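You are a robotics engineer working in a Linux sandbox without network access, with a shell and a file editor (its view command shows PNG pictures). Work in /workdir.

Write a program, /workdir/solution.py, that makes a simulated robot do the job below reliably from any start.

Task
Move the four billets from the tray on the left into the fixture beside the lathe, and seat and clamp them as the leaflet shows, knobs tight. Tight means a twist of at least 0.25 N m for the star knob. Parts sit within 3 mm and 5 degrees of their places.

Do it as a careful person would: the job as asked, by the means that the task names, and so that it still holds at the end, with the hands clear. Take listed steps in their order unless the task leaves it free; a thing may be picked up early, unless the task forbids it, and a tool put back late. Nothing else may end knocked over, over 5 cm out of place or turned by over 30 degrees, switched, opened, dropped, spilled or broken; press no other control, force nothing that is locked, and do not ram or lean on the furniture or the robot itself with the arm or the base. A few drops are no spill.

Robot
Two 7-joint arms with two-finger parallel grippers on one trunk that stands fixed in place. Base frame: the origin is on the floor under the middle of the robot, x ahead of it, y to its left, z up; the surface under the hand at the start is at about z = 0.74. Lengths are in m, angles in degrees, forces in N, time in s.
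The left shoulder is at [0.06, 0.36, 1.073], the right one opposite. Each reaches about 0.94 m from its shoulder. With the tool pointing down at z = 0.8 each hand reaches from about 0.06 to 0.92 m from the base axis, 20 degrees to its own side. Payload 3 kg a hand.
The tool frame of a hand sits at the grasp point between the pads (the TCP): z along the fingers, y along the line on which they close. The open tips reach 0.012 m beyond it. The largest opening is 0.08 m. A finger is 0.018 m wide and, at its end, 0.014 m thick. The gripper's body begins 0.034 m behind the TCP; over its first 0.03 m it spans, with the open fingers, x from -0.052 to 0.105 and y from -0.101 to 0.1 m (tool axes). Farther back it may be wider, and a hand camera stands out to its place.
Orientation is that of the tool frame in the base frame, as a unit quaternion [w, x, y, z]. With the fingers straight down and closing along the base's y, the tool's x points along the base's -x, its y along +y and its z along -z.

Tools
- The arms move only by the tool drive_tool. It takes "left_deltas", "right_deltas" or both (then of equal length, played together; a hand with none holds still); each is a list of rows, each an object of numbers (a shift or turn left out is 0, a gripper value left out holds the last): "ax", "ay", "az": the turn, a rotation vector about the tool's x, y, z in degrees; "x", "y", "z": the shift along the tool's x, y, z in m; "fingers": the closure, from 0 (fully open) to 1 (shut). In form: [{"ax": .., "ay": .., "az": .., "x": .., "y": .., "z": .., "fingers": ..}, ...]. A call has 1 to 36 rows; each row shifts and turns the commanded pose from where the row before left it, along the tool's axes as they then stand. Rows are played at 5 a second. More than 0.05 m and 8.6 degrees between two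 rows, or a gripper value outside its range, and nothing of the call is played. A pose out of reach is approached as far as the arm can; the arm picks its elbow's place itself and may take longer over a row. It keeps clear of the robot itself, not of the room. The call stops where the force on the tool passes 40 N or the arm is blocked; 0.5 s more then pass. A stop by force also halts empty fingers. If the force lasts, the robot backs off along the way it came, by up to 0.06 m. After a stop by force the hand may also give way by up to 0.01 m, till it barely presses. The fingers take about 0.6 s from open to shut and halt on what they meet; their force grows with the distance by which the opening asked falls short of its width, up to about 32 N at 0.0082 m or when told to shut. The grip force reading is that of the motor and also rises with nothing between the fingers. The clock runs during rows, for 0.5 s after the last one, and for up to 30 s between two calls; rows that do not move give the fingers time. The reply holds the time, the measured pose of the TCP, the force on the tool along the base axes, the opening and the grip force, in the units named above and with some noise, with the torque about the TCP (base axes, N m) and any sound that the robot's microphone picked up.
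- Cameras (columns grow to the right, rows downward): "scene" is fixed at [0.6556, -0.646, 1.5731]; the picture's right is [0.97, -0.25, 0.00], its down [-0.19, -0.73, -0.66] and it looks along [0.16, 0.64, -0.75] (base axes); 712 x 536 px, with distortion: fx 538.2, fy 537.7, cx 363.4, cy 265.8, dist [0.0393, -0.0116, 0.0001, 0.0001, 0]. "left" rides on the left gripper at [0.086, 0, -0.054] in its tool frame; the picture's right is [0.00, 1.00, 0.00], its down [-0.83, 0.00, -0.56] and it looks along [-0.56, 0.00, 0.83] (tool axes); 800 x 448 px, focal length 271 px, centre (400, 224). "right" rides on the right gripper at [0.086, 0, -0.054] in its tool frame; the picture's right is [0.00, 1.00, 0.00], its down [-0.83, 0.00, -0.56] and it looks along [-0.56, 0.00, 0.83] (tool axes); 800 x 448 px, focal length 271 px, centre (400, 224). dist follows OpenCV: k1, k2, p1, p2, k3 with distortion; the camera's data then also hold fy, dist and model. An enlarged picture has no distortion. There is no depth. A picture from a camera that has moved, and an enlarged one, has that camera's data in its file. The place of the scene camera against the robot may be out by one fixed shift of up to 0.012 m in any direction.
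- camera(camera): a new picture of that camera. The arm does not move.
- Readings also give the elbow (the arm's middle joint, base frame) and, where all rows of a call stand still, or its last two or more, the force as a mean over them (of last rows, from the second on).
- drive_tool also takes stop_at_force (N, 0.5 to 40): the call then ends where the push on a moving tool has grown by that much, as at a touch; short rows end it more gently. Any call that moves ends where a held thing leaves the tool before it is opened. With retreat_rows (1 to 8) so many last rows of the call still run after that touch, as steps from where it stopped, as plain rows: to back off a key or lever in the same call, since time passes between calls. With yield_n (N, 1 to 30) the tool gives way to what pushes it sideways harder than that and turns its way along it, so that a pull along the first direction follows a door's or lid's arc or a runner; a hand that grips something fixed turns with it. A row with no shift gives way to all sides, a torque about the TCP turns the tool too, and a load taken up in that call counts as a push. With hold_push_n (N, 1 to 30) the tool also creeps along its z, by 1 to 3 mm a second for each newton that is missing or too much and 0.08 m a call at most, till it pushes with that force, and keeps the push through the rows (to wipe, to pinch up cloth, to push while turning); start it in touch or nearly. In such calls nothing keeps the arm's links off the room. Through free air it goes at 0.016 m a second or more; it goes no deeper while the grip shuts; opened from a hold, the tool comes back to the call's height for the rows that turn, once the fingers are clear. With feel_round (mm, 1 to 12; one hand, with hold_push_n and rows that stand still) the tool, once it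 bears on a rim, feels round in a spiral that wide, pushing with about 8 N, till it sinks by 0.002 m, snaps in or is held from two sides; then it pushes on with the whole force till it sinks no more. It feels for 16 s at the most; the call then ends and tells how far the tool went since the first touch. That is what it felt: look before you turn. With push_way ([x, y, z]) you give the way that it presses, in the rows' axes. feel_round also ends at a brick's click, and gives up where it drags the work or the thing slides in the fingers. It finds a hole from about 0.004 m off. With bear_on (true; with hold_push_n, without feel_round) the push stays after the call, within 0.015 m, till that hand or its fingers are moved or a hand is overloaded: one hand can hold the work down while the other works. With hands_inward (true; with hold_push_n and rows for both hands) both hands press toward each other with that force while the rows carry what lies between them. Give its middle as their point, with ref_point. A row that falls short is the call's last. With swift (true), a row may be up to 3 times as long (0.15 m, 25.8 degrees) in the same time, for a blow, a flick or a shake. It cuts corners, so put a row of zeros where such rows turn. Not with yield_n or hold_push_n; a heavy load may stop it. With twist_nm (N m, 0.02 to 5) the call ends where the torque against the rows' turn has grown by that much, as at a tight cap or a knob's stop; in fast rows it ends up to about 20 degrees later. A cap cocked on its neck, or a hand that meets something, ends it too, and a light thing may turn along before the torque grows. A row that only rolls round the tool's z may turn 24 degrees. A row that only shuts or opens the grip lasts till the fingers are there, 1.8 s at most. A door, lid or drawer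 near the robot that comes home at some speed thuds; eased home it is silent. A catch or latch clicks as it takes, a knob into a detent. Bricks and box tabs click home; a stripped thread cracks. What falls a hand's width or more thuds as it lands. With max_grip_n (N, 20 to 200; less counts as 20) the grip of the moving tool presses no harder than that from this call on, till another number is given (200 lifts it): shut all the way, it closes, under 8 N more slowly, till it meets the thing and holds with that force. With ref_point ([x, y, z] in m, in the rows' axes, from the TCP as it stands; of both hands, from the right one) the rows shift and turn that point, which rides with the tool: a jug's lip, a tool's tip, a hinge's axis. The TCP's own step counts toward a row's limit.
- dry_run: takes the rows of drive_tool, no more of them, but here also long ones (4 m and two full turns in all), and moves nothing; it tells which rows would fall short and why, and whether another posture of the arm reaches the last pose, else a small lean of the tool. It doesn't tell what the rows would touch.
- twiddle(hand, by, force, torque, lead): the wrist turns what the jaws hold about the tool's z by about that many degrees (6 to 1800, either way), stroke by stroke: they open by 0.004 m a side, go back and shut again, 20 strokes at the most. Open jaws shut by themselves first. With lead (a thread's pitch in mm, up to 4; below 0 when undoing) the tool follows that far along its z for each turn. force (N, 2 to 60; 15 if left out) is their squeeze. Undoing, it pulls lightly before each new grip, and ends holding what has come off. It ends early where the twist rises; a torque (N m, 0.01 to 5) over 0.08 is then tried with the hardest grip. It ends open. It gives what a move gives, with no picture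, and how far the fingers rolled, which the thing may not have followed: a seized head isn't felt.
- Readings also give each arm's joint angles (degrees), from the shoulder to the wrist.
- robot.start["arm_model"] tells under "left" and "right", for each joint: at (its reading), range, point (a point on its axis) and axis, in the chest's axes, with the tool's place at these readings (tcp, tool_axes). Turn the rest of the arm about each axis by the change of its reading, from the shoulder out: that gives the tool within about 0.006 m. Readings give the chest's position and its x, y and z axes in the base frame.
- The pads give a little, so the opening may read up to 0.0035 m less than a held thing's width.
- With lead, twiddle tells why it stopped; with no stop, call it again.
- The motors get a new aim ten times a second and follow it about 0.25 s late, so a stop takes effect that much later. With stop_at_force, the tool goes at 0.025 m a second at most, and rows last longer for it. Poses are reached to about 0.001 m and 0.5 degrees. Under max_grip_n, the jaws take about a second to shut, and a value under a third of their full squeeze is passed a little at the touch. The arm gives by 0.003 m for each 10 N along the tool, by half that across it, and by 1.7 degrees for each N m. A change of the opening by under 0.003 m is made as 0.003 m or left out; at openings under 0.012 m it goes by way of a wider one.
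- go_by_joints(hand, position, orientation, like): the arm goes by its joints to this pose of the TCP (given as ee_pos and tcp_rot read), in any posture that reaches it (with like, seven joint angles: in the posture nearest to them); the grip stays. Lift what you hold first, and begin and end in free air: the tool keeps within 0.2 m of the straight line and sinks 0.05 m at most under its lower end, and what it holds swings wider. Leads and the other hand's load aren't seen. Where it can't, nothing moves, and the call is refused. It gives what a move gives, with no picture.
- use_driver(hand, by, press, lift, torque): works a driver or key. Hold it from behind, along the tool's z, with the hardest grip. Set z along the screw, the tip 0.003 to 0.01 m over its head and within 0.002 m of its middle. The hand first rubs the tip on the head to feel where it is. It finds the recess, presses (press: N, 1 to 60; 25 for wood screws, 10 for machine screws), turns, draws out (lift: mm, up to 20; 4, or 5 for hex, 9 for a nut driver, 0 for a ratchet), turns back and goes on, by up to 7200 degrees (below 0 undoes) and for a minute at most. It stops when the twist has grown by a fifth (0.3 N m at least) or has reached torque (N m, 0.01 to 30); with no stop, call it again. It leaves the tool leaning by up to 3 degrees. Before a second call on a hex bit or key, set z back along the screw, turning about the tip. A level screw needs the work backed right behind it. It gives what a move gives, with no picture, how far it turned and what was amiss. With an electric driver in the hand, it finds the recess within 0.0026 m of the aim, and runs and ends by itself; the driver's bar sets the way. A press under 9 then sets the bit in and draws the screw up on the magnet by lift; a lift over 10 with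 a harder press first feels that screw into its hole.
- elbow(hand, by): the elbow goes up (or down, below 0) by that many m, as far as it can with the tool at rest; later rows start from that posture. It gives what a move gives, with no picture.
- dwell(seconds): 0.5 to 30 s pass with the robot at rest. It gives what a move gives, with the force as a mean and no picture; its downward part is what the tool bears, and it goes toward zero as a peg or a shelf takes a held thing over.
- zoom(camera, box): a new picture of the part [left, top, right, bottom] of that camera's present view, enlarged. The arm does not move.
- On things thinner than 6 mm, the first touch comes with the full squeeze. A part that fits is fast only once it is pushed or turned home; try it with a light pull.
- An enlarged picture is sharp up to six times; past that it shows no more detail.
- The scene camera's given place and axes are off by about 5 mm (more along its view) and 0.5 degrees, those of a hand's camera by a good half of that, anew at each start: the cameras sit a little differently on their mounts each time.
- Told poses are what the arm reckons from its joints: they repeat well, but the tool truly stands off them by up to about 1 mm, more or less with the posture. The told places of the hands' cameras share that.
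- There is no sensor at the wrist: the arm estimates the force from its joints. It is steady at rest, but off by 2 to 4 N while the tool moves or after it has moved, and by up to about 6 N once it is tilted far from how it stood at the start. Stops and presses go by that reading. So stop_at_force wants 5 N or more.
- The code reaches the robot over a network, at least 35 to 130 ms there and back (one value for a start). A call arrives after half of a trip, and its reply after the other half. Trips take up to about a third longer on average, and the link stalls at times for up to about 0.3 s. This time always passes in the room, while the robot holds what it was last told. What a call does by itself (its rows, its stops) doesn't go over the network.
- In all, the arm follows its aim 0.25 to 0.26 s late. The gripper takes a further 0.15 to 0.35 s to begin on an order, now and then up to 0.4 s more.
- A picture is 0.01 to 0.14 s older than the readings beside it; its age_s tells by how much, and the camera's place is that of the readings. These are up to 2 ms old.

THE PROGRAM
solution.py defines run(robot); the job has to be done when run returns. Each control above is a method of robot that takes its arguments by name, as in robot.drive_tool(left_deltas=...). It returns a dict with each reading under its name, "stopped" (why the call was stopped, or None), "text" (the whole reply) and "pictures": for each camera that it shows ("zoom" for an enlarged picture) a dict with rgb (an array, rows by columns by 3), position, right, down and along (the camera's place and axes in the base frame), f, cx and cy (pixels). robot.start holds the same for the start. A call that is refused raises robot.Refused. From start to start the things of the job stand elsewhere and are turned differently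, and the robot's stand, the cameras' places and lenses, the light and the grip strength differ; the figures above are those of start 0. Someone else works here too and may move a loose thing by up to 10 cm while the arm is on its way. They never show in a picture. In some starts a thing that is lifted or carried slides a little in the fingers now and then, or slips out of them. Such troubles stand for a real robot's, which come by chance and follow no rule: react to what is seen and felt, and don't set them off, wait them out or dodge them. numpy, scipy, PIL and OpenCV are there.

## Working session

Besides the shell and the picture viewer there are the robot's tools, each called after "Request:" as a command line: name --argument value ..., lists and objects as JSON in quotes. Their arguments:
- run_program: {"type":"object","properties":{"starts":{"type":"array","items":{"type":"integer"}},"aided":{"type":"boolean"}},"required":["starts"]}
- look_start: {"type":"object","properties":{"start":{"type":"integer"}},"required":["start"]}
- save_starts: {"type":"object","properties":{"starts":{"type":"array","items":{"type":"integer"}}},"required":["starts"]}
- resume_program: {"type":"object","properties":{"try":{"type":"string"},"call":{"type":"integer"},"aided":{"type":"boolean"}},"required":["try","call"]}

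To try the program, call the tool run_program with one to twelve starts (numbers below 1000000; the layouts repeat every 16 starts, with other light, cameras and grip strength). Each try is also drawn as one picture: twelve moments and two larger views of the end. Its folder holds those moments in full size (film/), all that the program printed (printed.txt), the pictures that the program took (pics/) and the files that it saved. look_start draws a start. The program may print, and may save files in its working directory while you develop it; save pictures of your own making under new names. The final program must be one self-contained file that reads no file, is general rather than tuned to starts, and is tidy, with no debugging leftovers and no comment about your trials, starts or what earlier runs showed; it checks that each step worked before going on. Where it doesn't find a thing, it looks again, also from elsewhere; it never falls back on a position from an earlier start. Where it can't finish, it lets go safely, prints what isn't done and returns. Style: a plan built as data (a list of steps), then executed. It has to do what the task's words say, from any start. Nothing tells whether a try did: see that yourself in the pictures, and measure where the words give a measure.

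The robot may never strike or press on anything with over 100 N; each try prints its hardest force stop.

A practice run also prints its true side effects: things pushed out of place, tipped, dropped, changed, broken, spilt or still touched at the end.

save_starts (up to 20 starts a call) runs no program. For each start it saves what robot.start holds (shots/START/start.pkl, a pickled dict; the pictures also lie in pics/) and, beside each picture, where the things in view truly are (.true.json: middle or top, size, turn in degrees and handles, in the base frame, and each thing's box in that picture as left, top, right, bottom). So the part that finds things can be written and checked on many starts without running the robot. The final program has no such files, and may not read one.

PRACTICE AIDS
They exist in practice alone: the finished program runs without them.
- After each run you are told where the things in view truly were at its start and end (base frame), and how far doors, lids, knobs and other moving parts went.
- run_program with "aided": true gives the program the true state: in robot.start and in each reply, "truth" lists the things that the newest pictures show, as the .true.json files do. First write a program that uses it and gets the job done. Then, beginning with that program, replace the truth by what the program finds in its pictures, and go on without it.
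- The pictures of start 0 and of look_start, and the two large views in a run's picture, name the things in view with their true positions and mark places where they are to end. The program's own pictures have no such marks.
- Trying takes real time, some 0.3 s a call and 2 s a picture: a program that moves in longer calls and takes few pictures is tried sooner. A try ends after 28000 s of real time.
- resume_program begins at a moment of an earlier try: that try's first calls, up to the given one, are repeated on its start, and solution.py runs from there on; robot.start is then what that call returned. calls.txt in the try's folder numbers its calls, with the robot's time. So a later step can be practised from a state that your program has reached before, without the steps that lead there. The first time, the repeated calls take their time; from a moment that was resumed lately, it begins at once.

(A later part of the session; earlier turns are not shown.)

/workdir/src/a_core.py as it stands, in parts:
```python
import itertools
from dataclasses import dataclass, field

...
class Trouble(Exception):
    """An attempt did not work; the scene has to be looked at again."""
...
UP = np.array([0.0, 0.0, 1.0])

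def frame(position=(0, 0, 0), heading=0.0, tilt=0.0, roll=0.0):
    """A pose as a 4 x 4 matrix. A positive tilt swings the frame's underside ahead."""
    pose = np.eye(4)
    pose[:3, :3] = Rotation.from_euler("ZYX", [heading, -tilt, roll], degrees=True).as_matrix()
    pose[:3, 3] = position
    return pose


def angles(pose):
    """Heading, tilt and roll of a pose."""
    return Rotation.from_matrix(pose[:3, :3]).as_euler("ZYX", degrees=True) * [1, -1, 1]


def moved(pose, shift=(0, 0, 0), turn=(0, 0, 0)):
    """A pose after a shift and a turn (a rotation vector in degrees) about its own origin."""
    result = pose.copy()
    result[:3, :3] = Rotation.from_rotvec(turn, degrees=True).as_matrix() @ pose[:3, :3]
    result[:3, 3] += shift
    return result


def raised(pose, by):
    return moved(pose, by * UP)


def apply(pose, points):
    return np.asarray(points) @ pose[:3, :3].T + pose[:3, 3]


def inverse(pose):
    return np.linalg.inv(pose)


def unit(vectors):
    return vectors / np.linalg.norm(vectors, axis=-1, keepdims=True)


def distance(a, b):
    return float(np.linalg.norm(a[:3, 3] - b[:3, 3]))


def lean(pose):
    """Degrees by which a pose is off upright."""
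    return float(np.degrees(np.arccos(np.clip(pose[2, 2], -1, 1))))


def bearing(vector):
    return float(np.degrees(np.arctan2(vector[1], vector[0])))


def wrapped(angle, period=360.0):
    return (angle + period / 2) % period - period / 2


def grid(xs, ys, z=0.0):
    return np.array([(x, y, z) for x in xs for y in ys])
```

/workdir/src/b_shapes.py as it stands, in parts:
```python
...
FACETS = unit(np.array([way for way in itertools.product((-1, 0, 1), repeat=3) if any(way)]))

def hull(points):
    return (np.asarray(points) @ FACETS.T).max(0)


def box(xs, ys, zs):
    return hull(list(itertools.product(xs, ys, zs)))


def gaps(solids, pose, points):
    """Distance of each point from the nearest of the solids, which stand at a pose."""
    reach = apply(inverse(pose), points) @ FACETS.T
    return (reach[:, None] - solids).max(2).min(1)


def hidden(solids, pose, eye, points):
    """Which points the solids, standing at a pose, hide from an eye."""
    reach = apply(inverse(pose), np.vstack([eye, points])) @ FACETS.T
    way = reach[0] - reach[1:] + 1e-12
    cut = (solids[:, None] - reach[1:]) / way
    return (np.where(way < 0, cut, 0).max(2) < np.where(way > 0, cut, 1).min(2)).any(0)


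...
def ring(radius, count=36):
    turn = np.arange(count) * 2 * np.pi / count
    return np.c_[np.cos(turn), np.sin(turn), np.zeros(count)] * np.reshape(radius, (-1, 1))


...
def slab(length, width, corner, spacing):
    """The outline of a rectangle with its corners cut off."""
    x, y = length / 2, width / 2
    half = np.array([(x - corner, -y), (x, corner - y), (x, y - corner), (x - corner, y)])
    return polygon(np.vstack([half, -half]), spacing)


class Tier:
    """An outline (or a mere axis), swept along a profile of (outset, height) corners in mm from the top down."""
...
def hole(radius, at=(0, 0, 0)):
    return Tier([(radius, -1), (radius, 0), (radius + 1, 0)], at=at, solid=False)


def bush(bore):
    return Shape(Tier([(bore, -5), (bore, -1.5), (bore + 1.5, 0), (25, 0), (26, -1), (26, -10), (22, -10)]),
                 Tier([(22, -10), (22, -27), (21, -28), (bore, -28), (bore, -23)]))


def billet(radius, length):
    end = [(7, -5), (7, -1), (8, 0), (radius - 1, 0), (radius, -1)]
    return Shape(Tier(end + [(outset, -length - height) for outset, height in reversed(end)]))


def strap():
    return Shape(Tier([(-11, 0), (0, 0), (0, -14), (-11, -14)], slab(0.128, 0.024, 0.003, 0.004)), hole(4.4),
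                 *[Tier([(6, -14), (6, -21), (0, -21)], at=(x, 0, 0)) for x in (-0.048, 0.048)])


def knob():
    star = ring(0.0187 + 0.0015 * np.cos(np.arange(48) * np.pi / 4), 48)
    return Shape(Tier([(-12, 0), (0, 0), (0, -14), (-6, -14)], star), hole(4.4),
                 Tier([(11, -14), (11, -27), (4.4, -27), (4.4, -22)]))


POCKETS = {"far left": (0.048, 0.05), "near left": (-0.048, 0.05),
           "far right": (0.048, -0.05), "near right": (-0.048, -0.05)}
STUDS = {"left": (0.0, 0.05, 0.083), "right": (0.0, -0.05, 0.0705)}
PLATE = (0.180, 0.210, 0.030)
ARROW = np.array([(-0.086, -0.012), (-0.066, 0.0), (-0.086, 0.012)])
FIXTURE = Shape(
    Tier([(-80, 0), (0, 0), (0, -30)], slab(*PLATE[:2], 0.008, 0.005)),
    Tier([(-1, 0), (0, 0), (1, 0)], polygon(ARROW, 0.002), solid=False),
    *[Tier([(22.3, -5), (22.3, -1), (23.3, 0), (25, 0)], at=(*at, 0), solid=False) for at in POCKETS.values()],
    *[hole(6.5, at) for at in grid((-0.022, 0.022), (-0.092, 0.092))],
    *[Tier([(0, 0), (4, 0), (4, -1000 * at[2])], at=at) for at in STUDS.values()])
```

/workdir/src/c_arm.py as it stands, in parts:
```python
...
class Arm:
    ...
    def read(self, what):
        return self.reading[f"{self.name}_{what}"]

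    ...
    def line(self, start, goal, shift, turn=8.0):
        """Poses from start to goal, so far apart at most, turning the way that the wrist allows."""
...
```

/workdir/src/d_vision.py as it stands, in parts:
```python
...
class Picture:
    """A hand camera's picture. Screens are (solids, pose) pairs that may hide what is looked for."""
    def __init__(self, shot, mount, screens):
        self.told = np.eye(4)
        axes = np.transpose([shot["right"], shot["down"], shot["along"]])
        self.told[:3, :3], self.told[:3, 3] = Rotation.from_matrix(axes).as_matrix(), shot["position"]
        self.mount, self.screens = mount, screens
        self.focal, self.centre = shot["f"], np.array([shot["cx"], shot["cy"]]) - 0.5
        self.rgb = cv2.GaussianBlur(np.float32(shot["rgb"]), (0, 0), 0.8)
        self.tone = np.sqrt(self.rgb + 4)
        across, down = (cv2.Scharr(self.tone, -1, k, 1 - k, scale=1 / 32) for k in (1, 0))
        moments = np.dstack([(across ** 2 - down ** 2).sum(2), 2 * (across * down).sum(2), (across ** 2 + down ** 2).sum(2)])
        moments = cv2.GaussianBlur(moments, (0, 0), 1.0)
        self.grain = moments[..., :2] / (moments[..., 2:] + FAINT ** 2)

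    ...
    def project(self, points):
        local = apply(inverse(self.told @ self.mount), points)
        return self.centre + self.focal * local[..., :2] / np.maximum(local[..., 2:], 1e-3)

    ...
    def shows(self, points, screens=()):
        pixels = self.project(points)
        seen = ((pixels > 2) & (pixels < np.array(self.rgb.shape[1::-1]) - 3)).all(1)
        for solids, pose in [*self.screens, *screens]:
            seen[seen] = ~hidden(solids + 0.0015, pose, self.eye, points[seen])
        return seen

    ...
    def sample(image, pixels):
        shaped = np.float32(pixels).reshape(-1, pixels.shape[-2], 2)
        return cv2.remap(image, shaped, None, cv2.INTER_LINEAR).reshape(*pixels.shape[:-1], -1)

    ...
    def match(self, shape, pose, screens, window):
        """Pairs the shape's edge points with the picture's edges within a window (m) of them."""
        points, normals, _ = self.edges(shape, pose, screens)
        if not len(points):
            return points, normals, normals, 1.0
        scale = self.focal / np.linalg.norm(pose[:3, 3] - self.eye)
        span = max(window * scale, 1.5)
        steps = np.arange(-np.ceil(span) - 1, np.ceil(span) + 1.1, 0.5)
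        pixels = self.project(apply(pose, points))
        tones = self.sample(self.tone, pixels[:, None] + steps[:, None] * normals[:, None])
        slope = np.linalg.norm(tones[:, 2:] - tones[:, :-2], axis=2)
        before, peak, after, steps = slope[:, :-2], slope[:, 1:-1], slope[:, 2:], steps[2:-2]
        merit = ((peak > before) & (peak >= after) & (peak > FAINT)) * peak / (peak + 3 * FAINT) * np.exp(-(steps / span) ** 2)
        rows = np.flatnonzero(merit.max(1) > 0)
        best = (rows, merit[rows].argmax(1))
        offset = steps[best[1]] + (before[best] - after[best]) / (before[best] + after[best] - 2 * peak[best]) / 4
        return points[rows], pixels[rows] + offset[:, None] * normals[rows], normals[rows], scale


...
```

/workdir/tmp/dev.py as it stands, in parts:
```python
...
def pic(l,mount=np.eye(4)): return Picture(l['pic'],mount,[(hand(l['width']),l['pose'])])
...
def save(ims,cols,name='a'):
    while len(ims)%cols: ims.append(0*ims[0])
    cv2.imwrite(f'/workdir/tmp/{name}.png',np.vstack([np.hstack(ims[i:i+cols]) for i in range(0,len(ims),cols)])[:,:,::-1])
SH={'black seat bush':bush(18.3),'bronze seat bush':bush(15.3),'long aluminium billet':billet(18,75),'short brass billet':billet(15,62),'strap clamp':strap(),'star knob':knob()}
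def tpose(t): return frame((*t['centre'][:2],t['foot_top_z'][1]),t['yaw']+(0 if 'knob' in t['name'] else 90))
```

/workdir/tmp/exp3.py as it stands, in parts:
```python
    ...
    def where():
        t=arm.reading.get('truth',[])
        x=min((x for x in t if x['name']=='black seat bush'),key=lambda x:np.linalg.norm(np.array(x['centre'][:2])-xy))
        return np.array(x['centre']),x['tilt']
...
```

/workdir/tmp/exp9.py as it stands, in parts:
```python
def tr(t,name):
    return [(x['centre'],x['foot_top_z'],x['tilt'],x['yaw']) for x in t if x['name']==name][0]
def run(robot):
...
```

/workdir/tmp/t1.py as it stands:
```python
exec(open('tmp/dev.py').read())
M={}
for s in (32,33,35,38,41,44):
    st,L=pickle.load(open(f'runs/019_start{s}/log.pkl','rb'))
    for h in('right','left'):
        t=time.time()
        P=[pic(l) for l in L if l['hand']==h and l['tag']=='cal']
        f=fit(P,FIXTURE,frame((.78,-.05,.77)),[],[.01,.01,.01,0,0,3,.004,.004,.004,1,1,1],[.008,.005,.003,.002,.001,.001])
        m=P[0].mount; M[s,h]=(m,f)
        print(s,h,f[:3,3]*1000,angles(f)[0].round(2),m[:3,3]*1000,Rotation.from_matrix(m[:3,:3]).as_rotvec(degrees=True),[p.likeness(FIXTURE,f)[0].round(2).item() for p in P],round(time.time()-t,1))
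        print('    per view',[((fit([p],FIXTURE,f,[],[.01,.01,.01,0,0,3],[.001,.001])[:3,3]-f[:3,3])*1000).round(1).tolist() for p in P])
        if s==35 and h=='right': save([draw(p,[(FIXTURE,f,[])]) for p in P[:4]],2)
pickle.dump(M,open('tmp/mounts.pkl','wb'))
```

View /workdir/tmp/a.png

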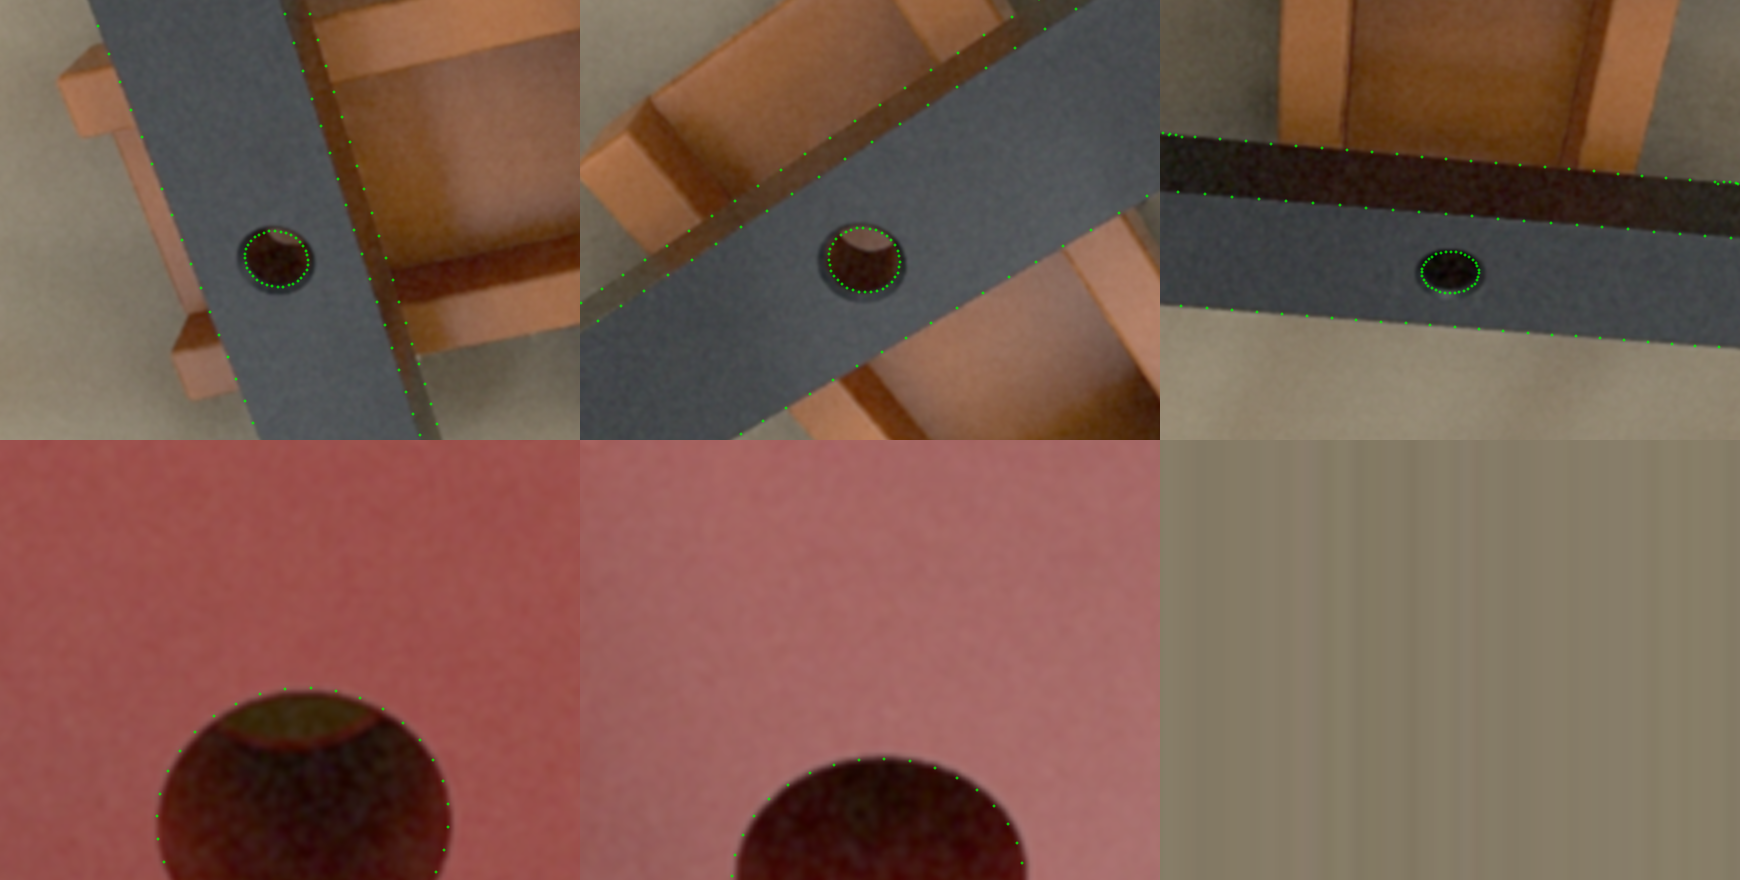

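```bash
cd /workdir && python - <<'EOF'
s=open('src/b_shapes.py').read()
s=s.replace("slab(0.128, 0.024, 0.003, 0.004)), hole(4.4),","slab(0.128, 0.024, 0.004, 0.004)),\n                 Tier([(4.4, -5), (4.4, -1), (5.4, 0), (7, 0)], solid=False),")
s=s.replace("ring(0.0187 + 0.0015","ring(0.0185 + 0.0015").replace("(0, -14), (-6, -14)], star)","(0, -15), (-6, -15)], star)").replace("Tier([(11, -14), (11, -27),","Tier([(11, -15), (11, -27),")
open('src/b_shapes.py','w').write(s)
s=open('src/d_vision.py').read()
s=s.replace('''        self.tone = np.sqrt(self.rgb + 4)
        across, down = (cv2.Scharr(self.tone, -1''','''        across, down = (cv2.Scharr(np.sqrt(self.rgb + 4), -1''')
s=s.replace('''        tones = self.sample(self.tone, pixels[:, None] + steps[:, None] * normals[:, None])
        slope = np.linalg.norm(tones[:, 2:] - tones[:, :-2], axis=2)
''','''        tones = self.sample(self.rgb, pixels[:, None] + steps[:, None] * normals[:, None])
        tones /= 2 * np.sqrt(tones.mean(1, keepdims=True) + 4)
        slope = np.linalg.norm(tones[:, 2:] - tones[:, :-2], axis=2)
''')
open('src/d_vision.py','w').write(s)
EOF
python tmp/t1.py | grep -v "per view"; python tmp/t2.py | cut -c1-70 | paste - - 
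```

```text
32 right [779.48 -50.63 768.01] -0.01 [ 0.31 -0.33 -1.26] [0.07 0.09 0.42] [0.78, 0.76, 0.8, 0.82, 0.8] 0.4
32 left [780.43 -50.89 769.96] 0.06 [2.07 2.19 3.83] [ 0.24  0.12 -0.16] [0.74, 0.77, 0.74, 0.75, 0.82] 0.4
33 right [779.64 -49.45 770.51] 0.11 [ 0.86 -0.57 -3.07] [ 0.09  0.24 -0.23] [0.76, 0.75, 0.76, 0.79, 0.81] 0.3
33 left [779.91 -49.25 768.48] -0.06 [ 1.62  1.33 -2.85] [-0.02 -0.17  0.18] [0.73, 0.74, 0.71, 0.74, 0.81] 0.4
35 right [780.21 -50.01 769.53] -0.3 [0.38 5.33 2.04] [ 0.31 -0.02  0.27] [0.77, 0.75, 0.76, 0.81, 0.82] 0.4
35 left [779.56 -49.81 769.57] -0.09 [ 1.23 -0.64  0.24] [ 0.24 -0.01  0.24] [0.76, 0.78, 0.76, 0.81, 0.86] 0.4
38 right [779.75 -49.58 768.94] -0.29 [ 0.89  0.26 -0.51] [0.42 0.12 0.31] [0.77, 0.77, 0.79, 0.84, 0.82] 0.3
38 left [779.89 -50.61 770.51] -0.06 [2.03 0.75 0.95] [ 0.25 -0.09 -0.11] [0.76, 0.76, 0.73, 0.76, 0.84] 0.3
41 right [779.64 -51.6  768.38] -0.15 [1.97 1.83 0.69] [-0.09  0.16 -0.06] [0.72, 0.75, 0.74, 0.78, 0.79] 0.4
41 left [780.76 -51.14 770.8 ] 0.09 [2.77 2.81 8.17] [-0.27 -0.18 -0.27] [0.77, 0.78, 0.74, 0.78, 0.84] 0.3
44 right [779.16 -51.16 768.92] -0.21 [1.49 2.08 2.07] [0.3  0.08 0.17] [0.78, 0.76, 0.8, 0.82, 0.82] 0.3
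44 left [779.79 -50.66 769.92] -0.0 [-2.    0.2   1.32] [ 0.08 -0.16 -0.26] [0.76, 0.77, 0.74, 0.79, 0.82] 0.3
left [780.95 -49.81 769.8 ] [-1.72 -2.    2.34] [ 0.14  0.   -0.03]	right [780.36 -49.35 766.73] [ 0.74  1.2  -4.06] [ 0.   -0.27  0.23]
2 pre black seat bush    [ 0.75 -0.05 -0.2 ] 0.0 0.0 [0.78]	3 held black seat bush   [ 0.98  0.72 -0.32] 0.3 0.0 [0.73]
4 after black seat bush  [ 1.15  0.2  -0.52] 0.2 -0.0 [0.77]	5 pre black seat bush    [ 1.11  0.09 -0.01] 0.0 0.0 [0.76]
6 held black seat bush   [1.05 0.   0.19] 0.4 -0.0 [0.8]	7 after black seat bush  [ 1.39  0.34 -0.48] 0.2 -0.0 [0.8]
8 pre bronze seat bush   [ 0.98  0.91 -0.66] 0.0 0.0 [0.91]	9 held bronze seat bush  [ 1.    0.58 -0.01] 0.7 -0.0 [0.92]
10 after bronze seat bush [1.08 0.17 0.4 ] 1.5 0.0 [0.87]	11 pre bronze seat bush   [ 0.55  0.6  -3.15] 0.0 0.0 [0.72]
12 held bronze seat bush  [-2.83 -0.99 -0.77] 0.6 0.0 [0.4]	13 after bronze seat bush [ 0.74  0.71 -3.43] 0.2 0.0 [0.8]
14 pre bronze seat bush   [ 0.51  0.1  -3.14] 0.0 0.0 [0.75]	15 held bronze seat bush  [ 0.64  1.03 -3.38] 0.5 -0.0 [0.75]
16 after bronze seat bush [-0.26  0.43 -2.8 ] 1.0 -0.0 [0.85]	17 pre long aluminium bil [0.83 0.35 0.29] 0.0 0.0 [0.72]
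18 held long aluminium bi [ 0.88  0.67 -0.17] 0.4 0.0 [0.74]	19 after long aluminium b [0.96 0.29 1.14] 0.5 0.0 [0.82]
20 pre long aluminium bil [ 0.9  -0.11  0.21] 0.0 0.0 [0.78]	21 held long aluminium bi [ 0.59  0.72 -0.05] 0.1 0.0 [0.84]
22 after long aluminium b [0.71 0.52 0.8 ] 0.4 0.0 [0.92]	23 pre short brass billet [ 1.36  0.19 -0.21] 0.0 0.0 [0.84]
24 held short brass bille [ 0.88  0.6  -0.62] 0.4 0.0 [0.85]	25 after short brass bill [ 1.27  0.39 -0.62] 0.1 -0.0 [0.84]
26 pre short brass billet [ 0.81  0.05 -0.26] 0.0 0.0 [0.84]	27 held short brass bille [ 0.66 -0.16  0.33] 0.1 0.0 [0.81]
28 after short brass bill [ 1.02 -0.09  0.63] 0.6 0.0 [0.88]	29 pre short brass billet [ 0.62  0.81 -3.41] 0.0 0.0 [0.81]
30 held short brass bille [ 1.38  0.71 -0.8 ] 1.4 -0.0 [0.3]	31 after short brass bill [ 0.27  0.85 -1.56] 1.2 -0.0 [0.8]
32 pre strap clamp        [ 0.55  0.3  -3.56] 0.0 -0.1 [0.82]	33 held strap clamp       [ 1.09  1.07 -3.82] 0.2 0.1 [0.84]
34 pre strap              [-0.1   1.06 -3.56] 0.0 -0.1 [0.85]	35 held strap clamp       [ 0.32  1.09 -3.42] 0.6 -0.2 [0.81]
36 after strap            [-0.07  0.66 -4.12] 0.6 -0.2 [0.83]	37 pre knob               [ 0.81  1.2  -3.23] 0.0 -0.1 [0.88]
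38 held knob              [ 0.07  1.03 -3.16] 0.1 -0.3 [0.82]	
```

```bash
cd /workdir && cat > tmp/t5.py <<'EOF'
exec(open('tmp/dev.py').read())
M=pickle.load(open('tmp/mounts.pkl','rb'))
from collections import defaultdict
D=defaultdict(list)
for s in (32,33,35,38,41,44):
    st,L=pickle.load(open(f'runs/019_start{s}/log.pkl','rb'))
    for l in L:
        m,f=M[s,l['hand']]; p=pic(l,m)
        things=[(SH[t['name']],tpose(t),t['name']) for t in l['truth'] if t['name'] in SH]
        scr=[(sh.solids,po) for sh,po,_ in things]+[(FIXTURE.solids,f)]
        g=grid(np.arange(.57,.94,.01),np.arange(-.45,.45,.01),.74); g=g[p.shows(g,scr)]
        c=p.sample(p.rgb,p.project(g)); bench=np.median(c,0); D['bench'].append(bench)
        for k,(sh,po,name) in enumerate(things):
            pts=apply(po,sh.skin); n=sh.normals@po[:3,:3].T
            face=(unit(p.eye-pts)*n).sum(1)>0.3
            ok=face&p.shows(pts,scr[:k]+scr[k+1:])
            for tag,sel in (('top',ok&(n[:,2]>.9)&(sh.skin[:,2]>-.001)),('side',ok&(abs(n[:,2])<.1))):
                if sel.sum()>10: D[name+' '+tag].append(np.median(p.sample(p.rgb,p.project(pts[sel])),0))
for k,v in sorted(D.items()):
    hsv=cv2.cvtColor(np.float32([v])/255,cv2.COLOR_RGB2HSV)[0]; hsv[:,0]=wrapped(hsv[:,0]) if 'alu' not in k and 'black' not in k and 'strap' not in k else hsv[:,0]
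    print(k.ljust(28),len(v),*[np.percentile(hsv[:,i],[0,10,50,90,100]) for i in range(3)])
EOF
python tmp/t5.py
```

```text
bench                        84 [33.3  35.19 39.41 45.34 47.03] [0.22 0.26 0.33 0.4  0.43] [0.41 0.44 0.5  0.55 0.59]
black seat bush side         114 [23.79 36.38 43.55 54.37 67.94] [0.12 0.24 0.39 0.52 0.61] [0.05 0.06 0.08 0.11 0.14]
black seat bush top          114 [ 24.02  45.36 172.5  204.95 356.75] [0.01 0.03 0.09 0.17 0.26] [0.1  0.13 0.18 0.26 0.31]
bronze seat bush side        129 [24.54 26.67 28.69 30.45 34.2 ] [0.61 0.77 0.84 0.89 0.92] [0.18 0.21 0.26 0.3  0.44]
bronze seat bush top         137 [27.63 28.83 31.06 32.98 35.46] [0.47 0.57 0.65 0.71 0.76] [0.26 0.33 0.41 0.71 0.98]
long aluminium billet side   59 [ 25.76 213.64 217.32 222.93 229.11] [0.05 0.24 0.51 0.64 0.68] [0.23 0.25 0.32 0.38 0.46]
long aluminium billet top    30 [ 44.64  56.3  184.15 197.38 203.98] [0.02 0.03 0.06 0.13 0.14] [0.36 0.44 0.63 0.9  0.99]
short brass billet side      53 [ 36.1   51.35  81.27 153.7  179.18] [0.21 0.27 0.39 0.53 0.72] [0.11 0.12 0.15 0.18 0.31]
short brass billet top       36 [40.11 40.87 44.93 48.4  59.31] [0.36 0.49 0.61 0.68 0.7 ] [0.31 0.36 0.66 0.92 1.  ]
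star knob side               104 [ 2.02  7.69  8.85 11.01 15.02] [0.55 0.72 0.81 0.86 0.88] [0.17 0.25 0.3  0.35 0.48]
star knob top                120 [-0.17  1.63  3.04  4.62  6.75] [0.47 0.57 0.67 0.75 0.81] [0.43 0.51 0.6  0.66 0.73]
strap clamp side             102 [  4.9   21.07  26.46  40.84 208.54] [0.06 0.33 0.52 0.66 0.72] [0.06 0.07 0.09 0.12 0.16]
strap clamp top              119 [ 15.39  46.17 177.97 207.32 347.34] [0.   0.04 0.08 0.15 0.2 ] [0.1  0.12 0.16 0.2  0.23]
```

```bash
cd /workdir && python - <<'EOF'
import json,glob,numpy as np,pickle
for s in range(16):
    T=json.load(open(f'shots/{s}/pics/000_left.true.json'))+json.load(open(f'shots/{s}/pics/000_right.true.json'))+json.load(open(f'shots/{s}/pics/000_scene.true.json'))
    if isinstance(T[0],str): print(T); break
    lf=[t for t in T if 'leaflet' in t['name']]
    if not lf: print(s,'none'); continue
    lf=lf[0]; a=np.radians(lf['yaw']); n=np.array([-np.sin(a),np.cos(a)]); 
    d=min(-(np.array(t['centre'][:2])-lf['centre'][:2])@n-0.0965 for t in T if 'bush' in t['name'])
    print(s,lf['centre'],lf['yaw'],round(d,3),end=' | ')
print()
st=pickle.load(open('shots/0/start.pkl','rb'))
print(st['arm_model']['left']['range'],st['arm_model']['right']['range'])
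print({t['name'] for s in range(16) for c in('left','right','scene') for t in json.load(open(f'shots/{s}/pics/000_{c}.true.json'))})
EOF
cat tmp/kin.py | head -40
```

```text
import pickle, numpy as np
from scipy.spatial.transform import Rotation as Rot
from scipy.optimize import least_squares
d=pickle.load(open('/workdir/shots/0/start.pkl','rb'))
def fk(m,q,all=False):
    R=np.eye(3); t=np.zeros(3); pts=[]
    for a,p,dq in zip(m['axis'],m['point'],np.radians(np.array(q)-m['at'])):
        a=np.array(a)/np.linalg.norm(a); p=np.array(p)
        pts.append(R@p+t+[0,0,1.073])
        Ri=Rot.from_rotvec(a*dq).as_matrix()
        t=t+R@(p-Ri@p); R=R@Ri
    P=R@np.array(m['tcp'])+t+[0,0,1.073]
    T=R@np.array(m['tool_axes']).T
    return (P,T,pts) if all else (P,T)
def ik(m,P,T,q0=None):
    lo,hi=np.array(m['range']).T
    q0=np.array(m['at']) if q0 is None else q0
    def f(q):
        p,t=fk(m,q)
        return np.r_[(p-P)*1000,np.degrees(Rot.from_matrix(t@T.T).as_rotvec())*3,1e-4*(q-q0)]
    r=least_squares(f,q0,bounds=(lo,hi))
    return r.x,np.linalg.norm(r.fun[:3]),np.linalg.norm(r.fun[3:6])/3
DOWN=np.diag([-1.,1,-1])
def pose(yaw,tilt,az=None):
    az=yaw if az is None else az
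    ax=np.array([np.sin(np.radians(az)),-np.cos(np.radians(az)),0])
    return Rot.from_rotvec(ax*np.radians(tilt)).as_matrix()@Rot.from_euler('z',yaw,degrees=True).as_matrix()@DOWN
if __name__=='__main__':
    m=d['arm_model']['left']
    for z in (0.755,0.78,0.8,0.83,0.86,0.9,0.95,1.0):
        out=[]
        for tilt in (0,5,10,15,20,25,30,35,40,50,60):
            T=pose(0,tilt)
            q,e,a=ik(m,np.array([1.0,0.36,z]),T)
            lo,hi=0.7,1.0
            for _ in range(10):
                mid=(lo+hi)/2
                q,e,a=ik(m,np.array([0.06+mid,0.36,z]),T)
                if e<0.1: lo=mid
                else: hi=midTraceback (most recent call last):
  File "<stdin>", line 3, in <module>
TypeError: unsupported operand type(s) for +: 'dict' and 'dict'
```

```bash
cd /workdir && python - <<'EOF'
import json,glob,numpy as np,pickle
def ld(s): 
    out=[]
    for c in('left','right','scene'):
        j=json.load(open(f'shots/{s}/pics/000_{c}.true.json')); out+=[v for v in j.values() if isinstance(v,list) and v and isinstance(v[0],dict)][0]
    return out
for s in range(16):
    T=ld(s)
    lf=[t for t in T if 'leaflet' in t['name']]
    if not lf: print(s,'none'); continue
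    lf=lf[0]; a=np.radians(lf['yaw']); n=np.array([-np.sin(a),np.cos(a)]); 
    d=min(-(np.array(t['centre'][:2])-lf['centre'][:2])@n-0.0965 for t in T if 'bush' in t['name'])
    print(s,lf['centre'],lf['yaw'],round(d,3),end=' | ')
print()
st=pickle.load(open('shots/0/start.pkl','rb'))
print(st['arm_model']['left']['range'],st['arm_model']['right']['range'])
print({t['name'] for s in range(16) for t in ld(s)})
EOF
```

```text
0 none
1 none
2 none
3 none
4 none
5 none
6 none
7 none
8 none
9 none
10 none
11 none
12 none
13 none
14 none
15 none

[[-164.0, 164.0], [-99.0, 99.0], [-164.0, 164.0], [6.0, 174.0], [-164.0, 164.0], [-33.0, 179.0], [-209.0, 119.0]] [[-164.0, 164.0], [-99.0, 99.0], [-164.0, 164.0], [6.0, 174.0], [-164.0, 164.0], [-33.0, 179.0], [-209.0, 119.0]]
{'bronze seat bush', 'short brass billet', 'black seat bush', 'blue billet tray', 'strap clamp', 'strap rest', 'star knob', 'long aluminium billet'}
```

```bash
cd /workdir && cat > tmp/t6.py <<'EOF'
exec(open('tmp/dev.py').read())
# ortho picture of the bench from the start pictures of all layouts, to see where the leaflet's foot is
ims=[]
xs=np.arange(1.15,.5,-.002); ys=np.arange(.55,-.55,-.002)
for s in range(16):
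    st=pickle.load(open(f'shots/{s}/start.pkl','rb'))
    p=Picture(st['pictures']['left'],np.eye(4),[]); g=grid(xs,ys,.74)
    im=p.sample(p.rgb,p.project(g).reshape(len(xs),len(ys),2)).astype(np.uint8).copy()
    for x in (.9,1.0): cv2.line(im,(0,int((1.15-x)/.002)),(549,int((1.15-x)/.002)),(0,255,0))
    ims.append(im[:,60:460])
save(ims,4)
EOF
python tmp/t6.py
```

```text
(no output)
```

View /workdir/tmp/a.png

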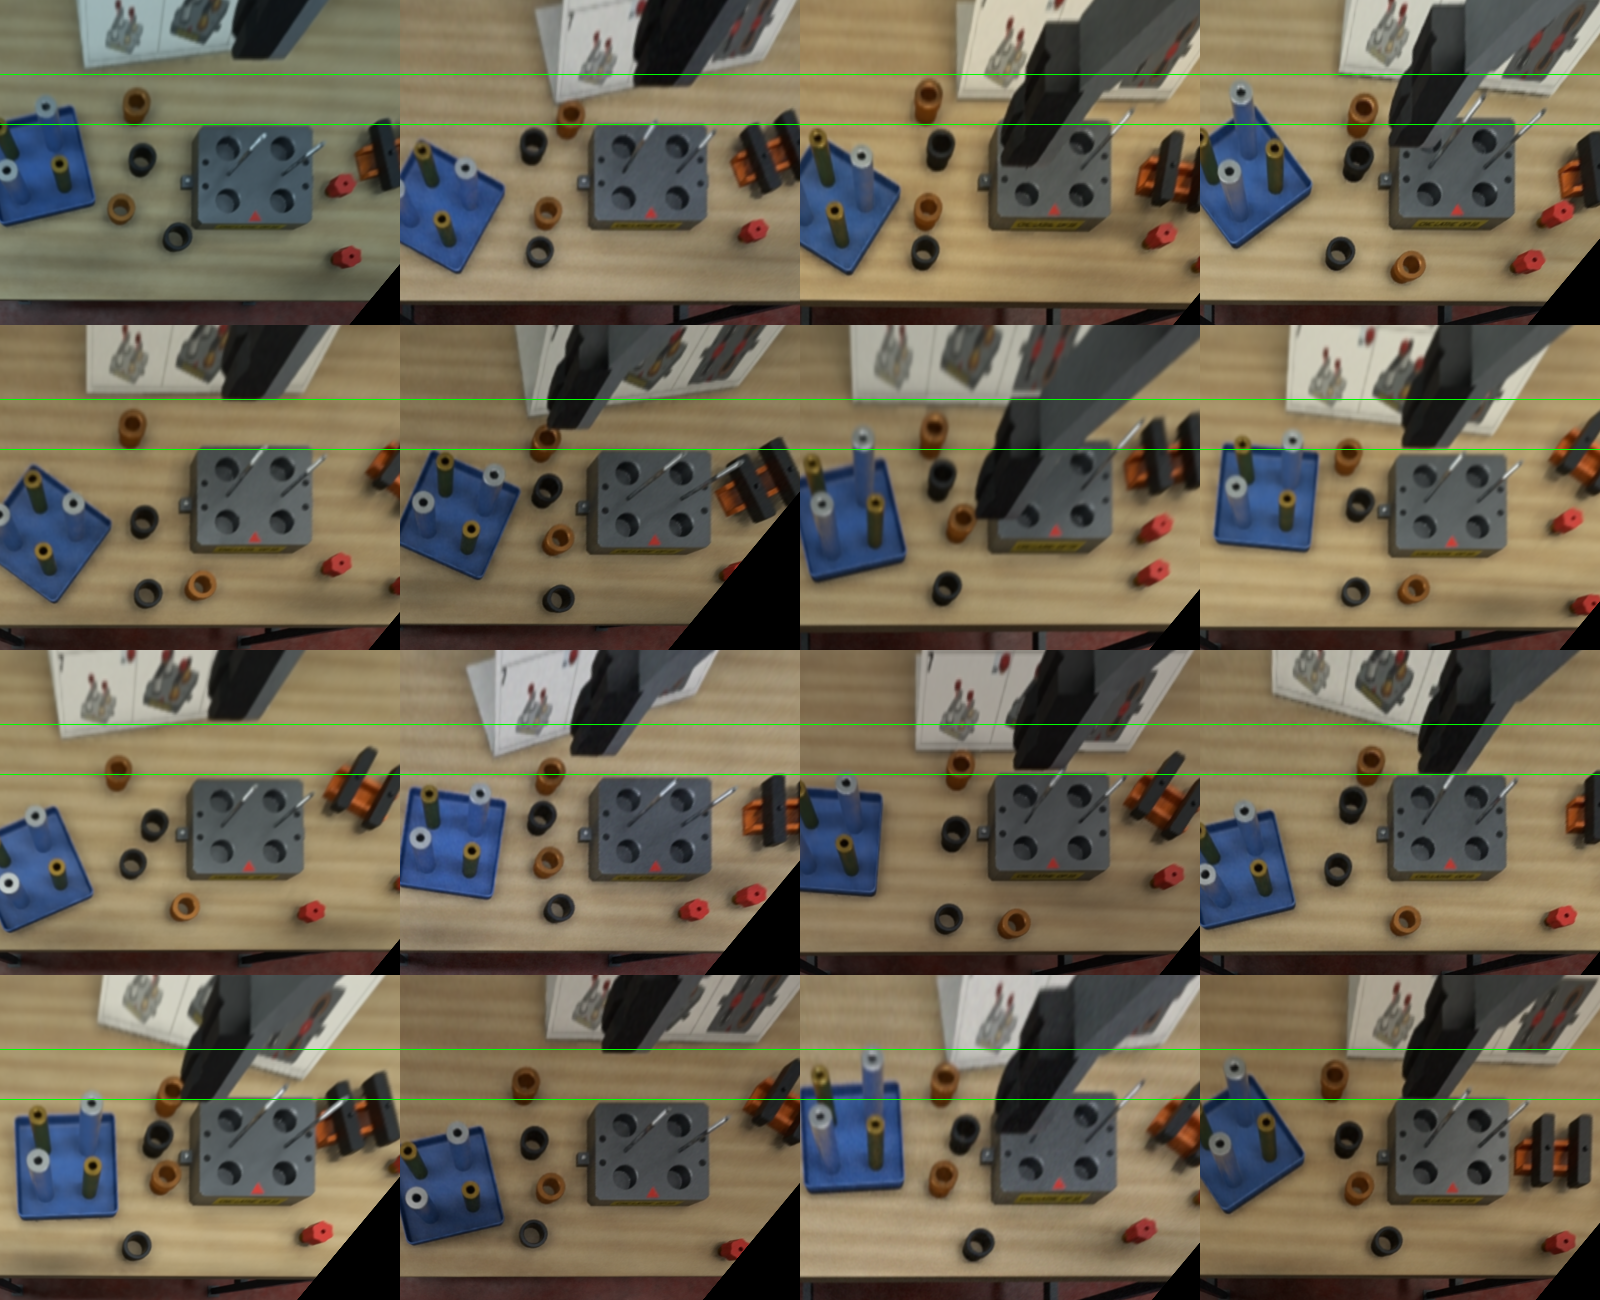

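```bash
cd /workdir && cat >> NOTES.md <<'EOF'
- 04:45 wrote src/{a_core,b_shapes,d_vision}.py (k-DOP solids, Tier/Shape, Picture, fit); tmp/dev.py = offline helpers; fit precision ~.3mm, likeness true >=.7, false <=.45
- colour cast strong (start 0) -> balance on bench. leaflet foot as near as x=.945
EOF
python - <<'EOF'
s=open('src/a_core.py').read()
s=s.replace('''    return Rotation.from_matrix(pose[:3, :3]).as_euler("ZYX", degrees=True) * [1, -1, 1]
''','''    return np.degrees(np.arctan2(pose[[1, 2, 2], [0, 0, 1]], [pose[0, 0], np.hypot(*pose[:2, 0]), pose[2, 2]]))
''')
s=s.replace('''def grid(xs, ys, z=0.0):
    return np.array([(x, y, z) for x in xs for y in ys])
''','''def steps(reach, step):
    """Values from minus to plus a reach."""
    return np.arange(-round(reach / step), round(reach / step) + 1) * step


def grid(xs, ys, zs=(0.0,)):
    return np.array(list(itertools.product(xs, ys, zs)))
''')
s=s.replace("from dataclasses import dataclass, field","from dataclasses import dataclass")
open('src/a_core.py','w').write(s)
s=open('src/b_shapes.py').read()
s=s.replace('''def hull(points):
    return (np.asarray(points) @ FACETS.T).max(0)


def box(xs, ys, zs):
    return hull(list(itertools.product(xs, ys, zs)))
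''','''def hull(points):
    return (points @ FACETS.T).max(-2)
''')
s=s.replace("0.0015 * np.cos(np.arange(48) * np.pi / 4)","0.0015 * np.sin(np.arange(48) * np.pi / 4)")
open('src/b_shapes.py','w').write(s)
EOF
cat > src/c_plan.py <<'EOF'
# ---------------------------------------------------------------- the parts and the plan

@dataclass(eq=False)
class Part:
    name: str
    shape: Shape
    colour: tuple  # ranges of hue, saturation and value
    width: float  # between the jaws
    depth: float  # of the grasp point under the top face
    period: int  # degrees of turn after which it looks the same; 0 if it is round
    spacing: int  # degrees between the ways in which the jaws can take it
    travel: float  # from first meeting its place to being seated
    drop: float  # it is let go this far above its seat
    push: float  # the most force that it is put in with
    stand: float  # how far above the bench it is laid out
    falls: tuple  # tilts and rolls in which it may lie after a fall


BLACK = ((-180, 180), (0.0, 1.0), (0.0, 0.34))
BRONZE = ((18, 41), (0.45, 1.0), (0.15, 3.0))
BRASS = ((35, 75), (0.43, 1.0), (0.15, 3.0))
RED = ((-20, 16), (0.4, 1.0), (0.25, 3.0))
PALE = ((-180, 180), (0.0, 0.22), (0.32, 3.0))
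WOOD = np.array([0.50, 0.445, 0.335])

BUSH = dict(width=0.052, depth=-0.002, period=0, spacing=15, travel=0.018, drop=0.004, push=22, stand=0.0,
            falls=((78, 0), (180, 0)))
BILLET = dict(depth=0.008, period=0, spacing=15, travel=0.029, drop=0.001, push=22, stand=0.002, falls=((90, 0),))
BLACK_BUSH = Part("black seat bush", bush(18.3), BLACK, **BUSH)
BRONZE_BUSH = Part("bronze seat bush", bush(15.3), BRONZE, **BUSH)
LONG_BILLET = Part("long aluminium billet", billet(18, 75), PALE, width=0.036, **BILLET)
SHORT_BILLET = Part("short brass billet", billet(15, 62), BRASS, width=0.030, **BILLET)
STRAP = Part("strap clamp", strap(), BLACK, width=0.024, depth=0.005, period=180, spacing=180, travel=0.027,
             drop=0.001, push=18, stand=0.009, falls=((0, 0), (0, 49), (0, 90), (0, 180)))
KNOB = Part("star knob", knob(), RED, width=0.038, depth=0.006, period=60, spacing=30, travel=0.0055,
            drop=0.0, push=10, stand=0.0, falls=((90, 0), (180, 0)))
PARTS = (KNOB, BRONZE_BUSH, BLACK_BUSH, SHORT_BILLET, LONG_BILLET, STRAP)


@dataclass
class Step:
    action: str
    part: Part
    place: str
    height: float  # of the part's top face above the fixture's plate, once the step is done

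    def __str__(self):
        return f"{self.action} the {self.place} {self.part.name}"

    def seat(self, fixture):
        return fixture @ frame((*{**POCKETS, **STUDS}[self.place][:2], self.height))


PLAN = [
    Step("seat", BLACK_BUSH, "far left", 0.010),
    Step("seat", BLACK_BUSH, "near left", 0.010),
    Step("seat", BRONZE_BUSH, "far right", 0.010),
    Step("seat", BRONZE_BUSH, "near right", 0.010),
    Step("seat", LONG_BILLET, "far left", 0.056),
    Step("seat", LONG_BILLET, "near left", 0.056),
    Step("seat", SHORT_BILLET, "far right", 0.043),
    Step("seat", SHORT_BILLET, "near right", 0.043),
    Step("seat", STRAP, "left", 0.0705),
    Step("seat", STRAP, "right", 0.0575),
    Step("seat", KNOB, "left", 0.1045),
    Step("tighten", KNOB, "left", 0.0975),
    Step("seat", KNOB, "right", 0.092),
    Step("tighten", KNOB, "right", 0.0845),
]
THREAD_PITCH = 1.25
TWISTS = (0.45, 0.38, 0.32)  # N m; the lesser ones are for jaws that slip


EOF
cat > src/d_vision.py <<'EOF'
# ---------------------------------------------------------------- seeing

FAINT = 0.25  # the least slope of the root of brightness, per pixel, that counts as an edge
LIKELY = 0.56  # the least likeness at which a thing counts as seen


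class Picture:
    """A hand camera's picture. Screens are (solids, pose) pairs that may hide what is looked for."""

    def __init__(self, shot, mount, balance, screen):
        self.told = frame(shot["position"])
        axes = np.transpose([shot["right"], shot["down"], shot["along"]])
        self.told[:3, :3] = Rotation.from_matrix(axes).as_matrix()
        self.mount, self.balance, self.screen = mount, balance, screen
        self.focal, self.centre = shot["f"], np.array([shot["cx"], shot["cy"]]) - 0.5
        self.rgb = cv2.GaussianBlur(np.float32(shot["rgb"]), (0, 0), 0.8)
        across, down = (cv2.Scharr(np.sqrt(self.rgb + 4), -1, k, 1 - k, scale=1 / 32) for k in (1, 0))
        moments = np.stack([across ** 2 - down ** 2, 2 * across * down, across ** 2 + down ** 2], 2).sum(3)
        moments = cv2.GaussianBlur(moments, (0, 0), 1.0)
        self.grain = moments[..., :2] / (moments[..., 2:] + FAINT ** 2)

    @property
    def eye(self):
        return (self.told @ self.mount)[:3, 3]

    def project(self, points):
        local = apply(inverse(self.told @ self.mount), points)
        return self.centre + self.focal * local[..., :2] / np.maximum(local[..., 2:], 1e-3)

    def shows(self, points, screens):
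        pixels = self.project(points)
        seen = ((pixels > 2) & (pixels < np.array(self.rgb.shape[1::-1]) - 3)).all(1)
        for solids, pose in [self.screen, *screens]:
            seen[seen] = ~hidden(solids + 0.0015, pose, self.eye, points[seen])
        return seen

    @staticmethod
    def sample(image, pixels):
        shaped = np.float32(pixels).reshape(-1, pixels.shape[-2], 2)
        return cv2.remap(image, shaped, None, cv2.INTER_LINEAR).reshape(*pixels.shape[:-1], -1)

    def colours(self, points):
        return self.sample(self.rgb, self.project(points)) * self.balance

    def has(self, colour, points):
        """At which points the picture has a colour."""
        hsv = cv2.cvtColor(np.float32([self.colours(points)]), cv2.COLOR_RGB2HSV)[0]
        hsv[:, 0] = wrapped(hsv[:, 0])
        low, high = np.transpose(colour)
        return ((hsv >= low) & (hsv <= high)).all(1)

    def edges(self, shape, pose, screens):
        """The shape's edge points that should show, their normals in the picture, and the share that shows."""
        points, along = shape.edges(pose, self.eye)
        seen = self.shows(apply(pose, points), screens)
        points, along = points[seen], along[seen]
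        run = self.project(apply(pose, points + 1e-4 * along)) - self.project(apply(pose, points))
        return points, unit(run[:, ::-1] * [1, -1]), seen.mean()

    def likeness(self, shape, pose, screens, shifts=np.zeros((1, 3))):
        """For each shift of the pose, how well the picture's edges run along the shape's; None if out of view."""
        points, normals, share = self.edges(shape, pose, screens)
        if share < 0.3:
            return None
        doubled = np.c_[normals[:, 0] ** 2 - normals[:, 1] ** 2, 2 * normals.prod(1)]
        grain = self.sample(self.grain, self.project(apply(pose, points) + shifts[:, None]))
        return np.maximum((grain * doubled).sum(2), 0).mean(1)

    def match(self, shape, pose, screens, window):
        """Pairs the shape's edge points with the picture's edges within a window (m) of them."""
        points, normals, _ = self.edges(shape, pose, screens)
        if not len(points):
            return points, normals, normals
        scale = self.focal / np.linalg.norm(pose[:3, 3] - self.eye)
        span = max(window * scale, 1.5)
        offsets = steps(span + 1, 0.5)
        pixels = self.project(apply(pose, points))
        tones = self.sample(self.rgb, pixels[:, None] + offsets[:, None] * normals[:, None])
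        tones /= 2 * np.sqrt(tones.mean(1, keepdims=True) + 4)
        slope = np.linalg.norm(tones[:, 2:] - tones[:, :-2], axis=2)
        before, peak, after, offsets = slope[:, :-2], slope[:, 1:-1], slope[:, 2:], offsets[2:-2]
        merit = peak / (peak + 3 * FAINT) * np.exp(-(offsets / span) ** 2)
        merit *= (peak > before) & (peak >= after) & (peak > FAINT)
        rows = np.flatnonzero(merit.max(1) > 0)
        best = (rows, merit[rows].argmax(1))
        offset = offsets[best[1]] + (before[best] - after[best]) / (before[best] + after[best] - 2 * peak[best]) / 4
        return points[rows], pixels[rows] + offset[:, None] * normals[rows], normals[rows] / scale


def likeness(pictures, shape, pose, screens):
    """How like the shape the pictures that show its pose are, from 0 to 1; None if none does."""
    scores = [score[0] for picture in pictures if (score := picture.likeness(shape, pose, screens)) is not None]
    return float(np.mean(scores)) if scores else None


def fit(pictures, shape, pose, screens, spread, windows=(0.002, 0.0012, 0.0008, 0.0005)):
    """The pose at which a shape fits the pictures best. The spread tells how far its shift (m) and its
    turn (degrees) may be off; with six more values the mount of the pictures' camera is corrected too."""
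    mount = pictures[0].mount

    def suppose(values):
        change = values * spread
        for picture in pictures if len(spread) > 6 else ():
            picture.mount = mount @ moved(np.eye(4), change[6:9], change[9:])
        return moved(pose, change[:3], change[3:6])

    def misses(values):
        guess = suppose(values)
        return np.concatenate([values] + [((picture.project(apply(guess, points)) - pixels) * normals).sum(1) / 0.0005
                                          for picture, (points, pixels, normals) in zip(pictures, matches)])

    values = np.zeros(len(spread))
    for window in windows:
        matches = [picture.match(shape, suppose(values), screens, window) for picture in pictures]
        values = least_squares(misses, values, loss="cauchy", f_scale=window / 0.0015, max_nfev=6).x
    return suppose(values)


def locate(pictures, shape, poses, shifts, screens, spread, tries=3):
    """Tries every shift of every pose and fits the most promising; gives the best likeness and its pose."""
    guesses = [(scores.max(), moved(pose, shifts[scores.argmax()])) for picture in pictures for pose in poses
               if (scores := picture.likeness(shape, pose, screens, shifts)) is not None]
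    best = (0.0, None)
    for score, pose in sorted(guesses, key=first, reverse=True)[:tries]:
        if score > 0.6 * LIKELY:
            pose = fit(pictures, shape, pose, screens, spread)
            best = max(best, (likeness(pictures, shape, pose, screens) or 0.0, pose), key=first)
    return best


def find_fixture(picture, height):
    """Tries the fixture's shape round each small red patch that may be its arrow; None if it fits nowhere."""
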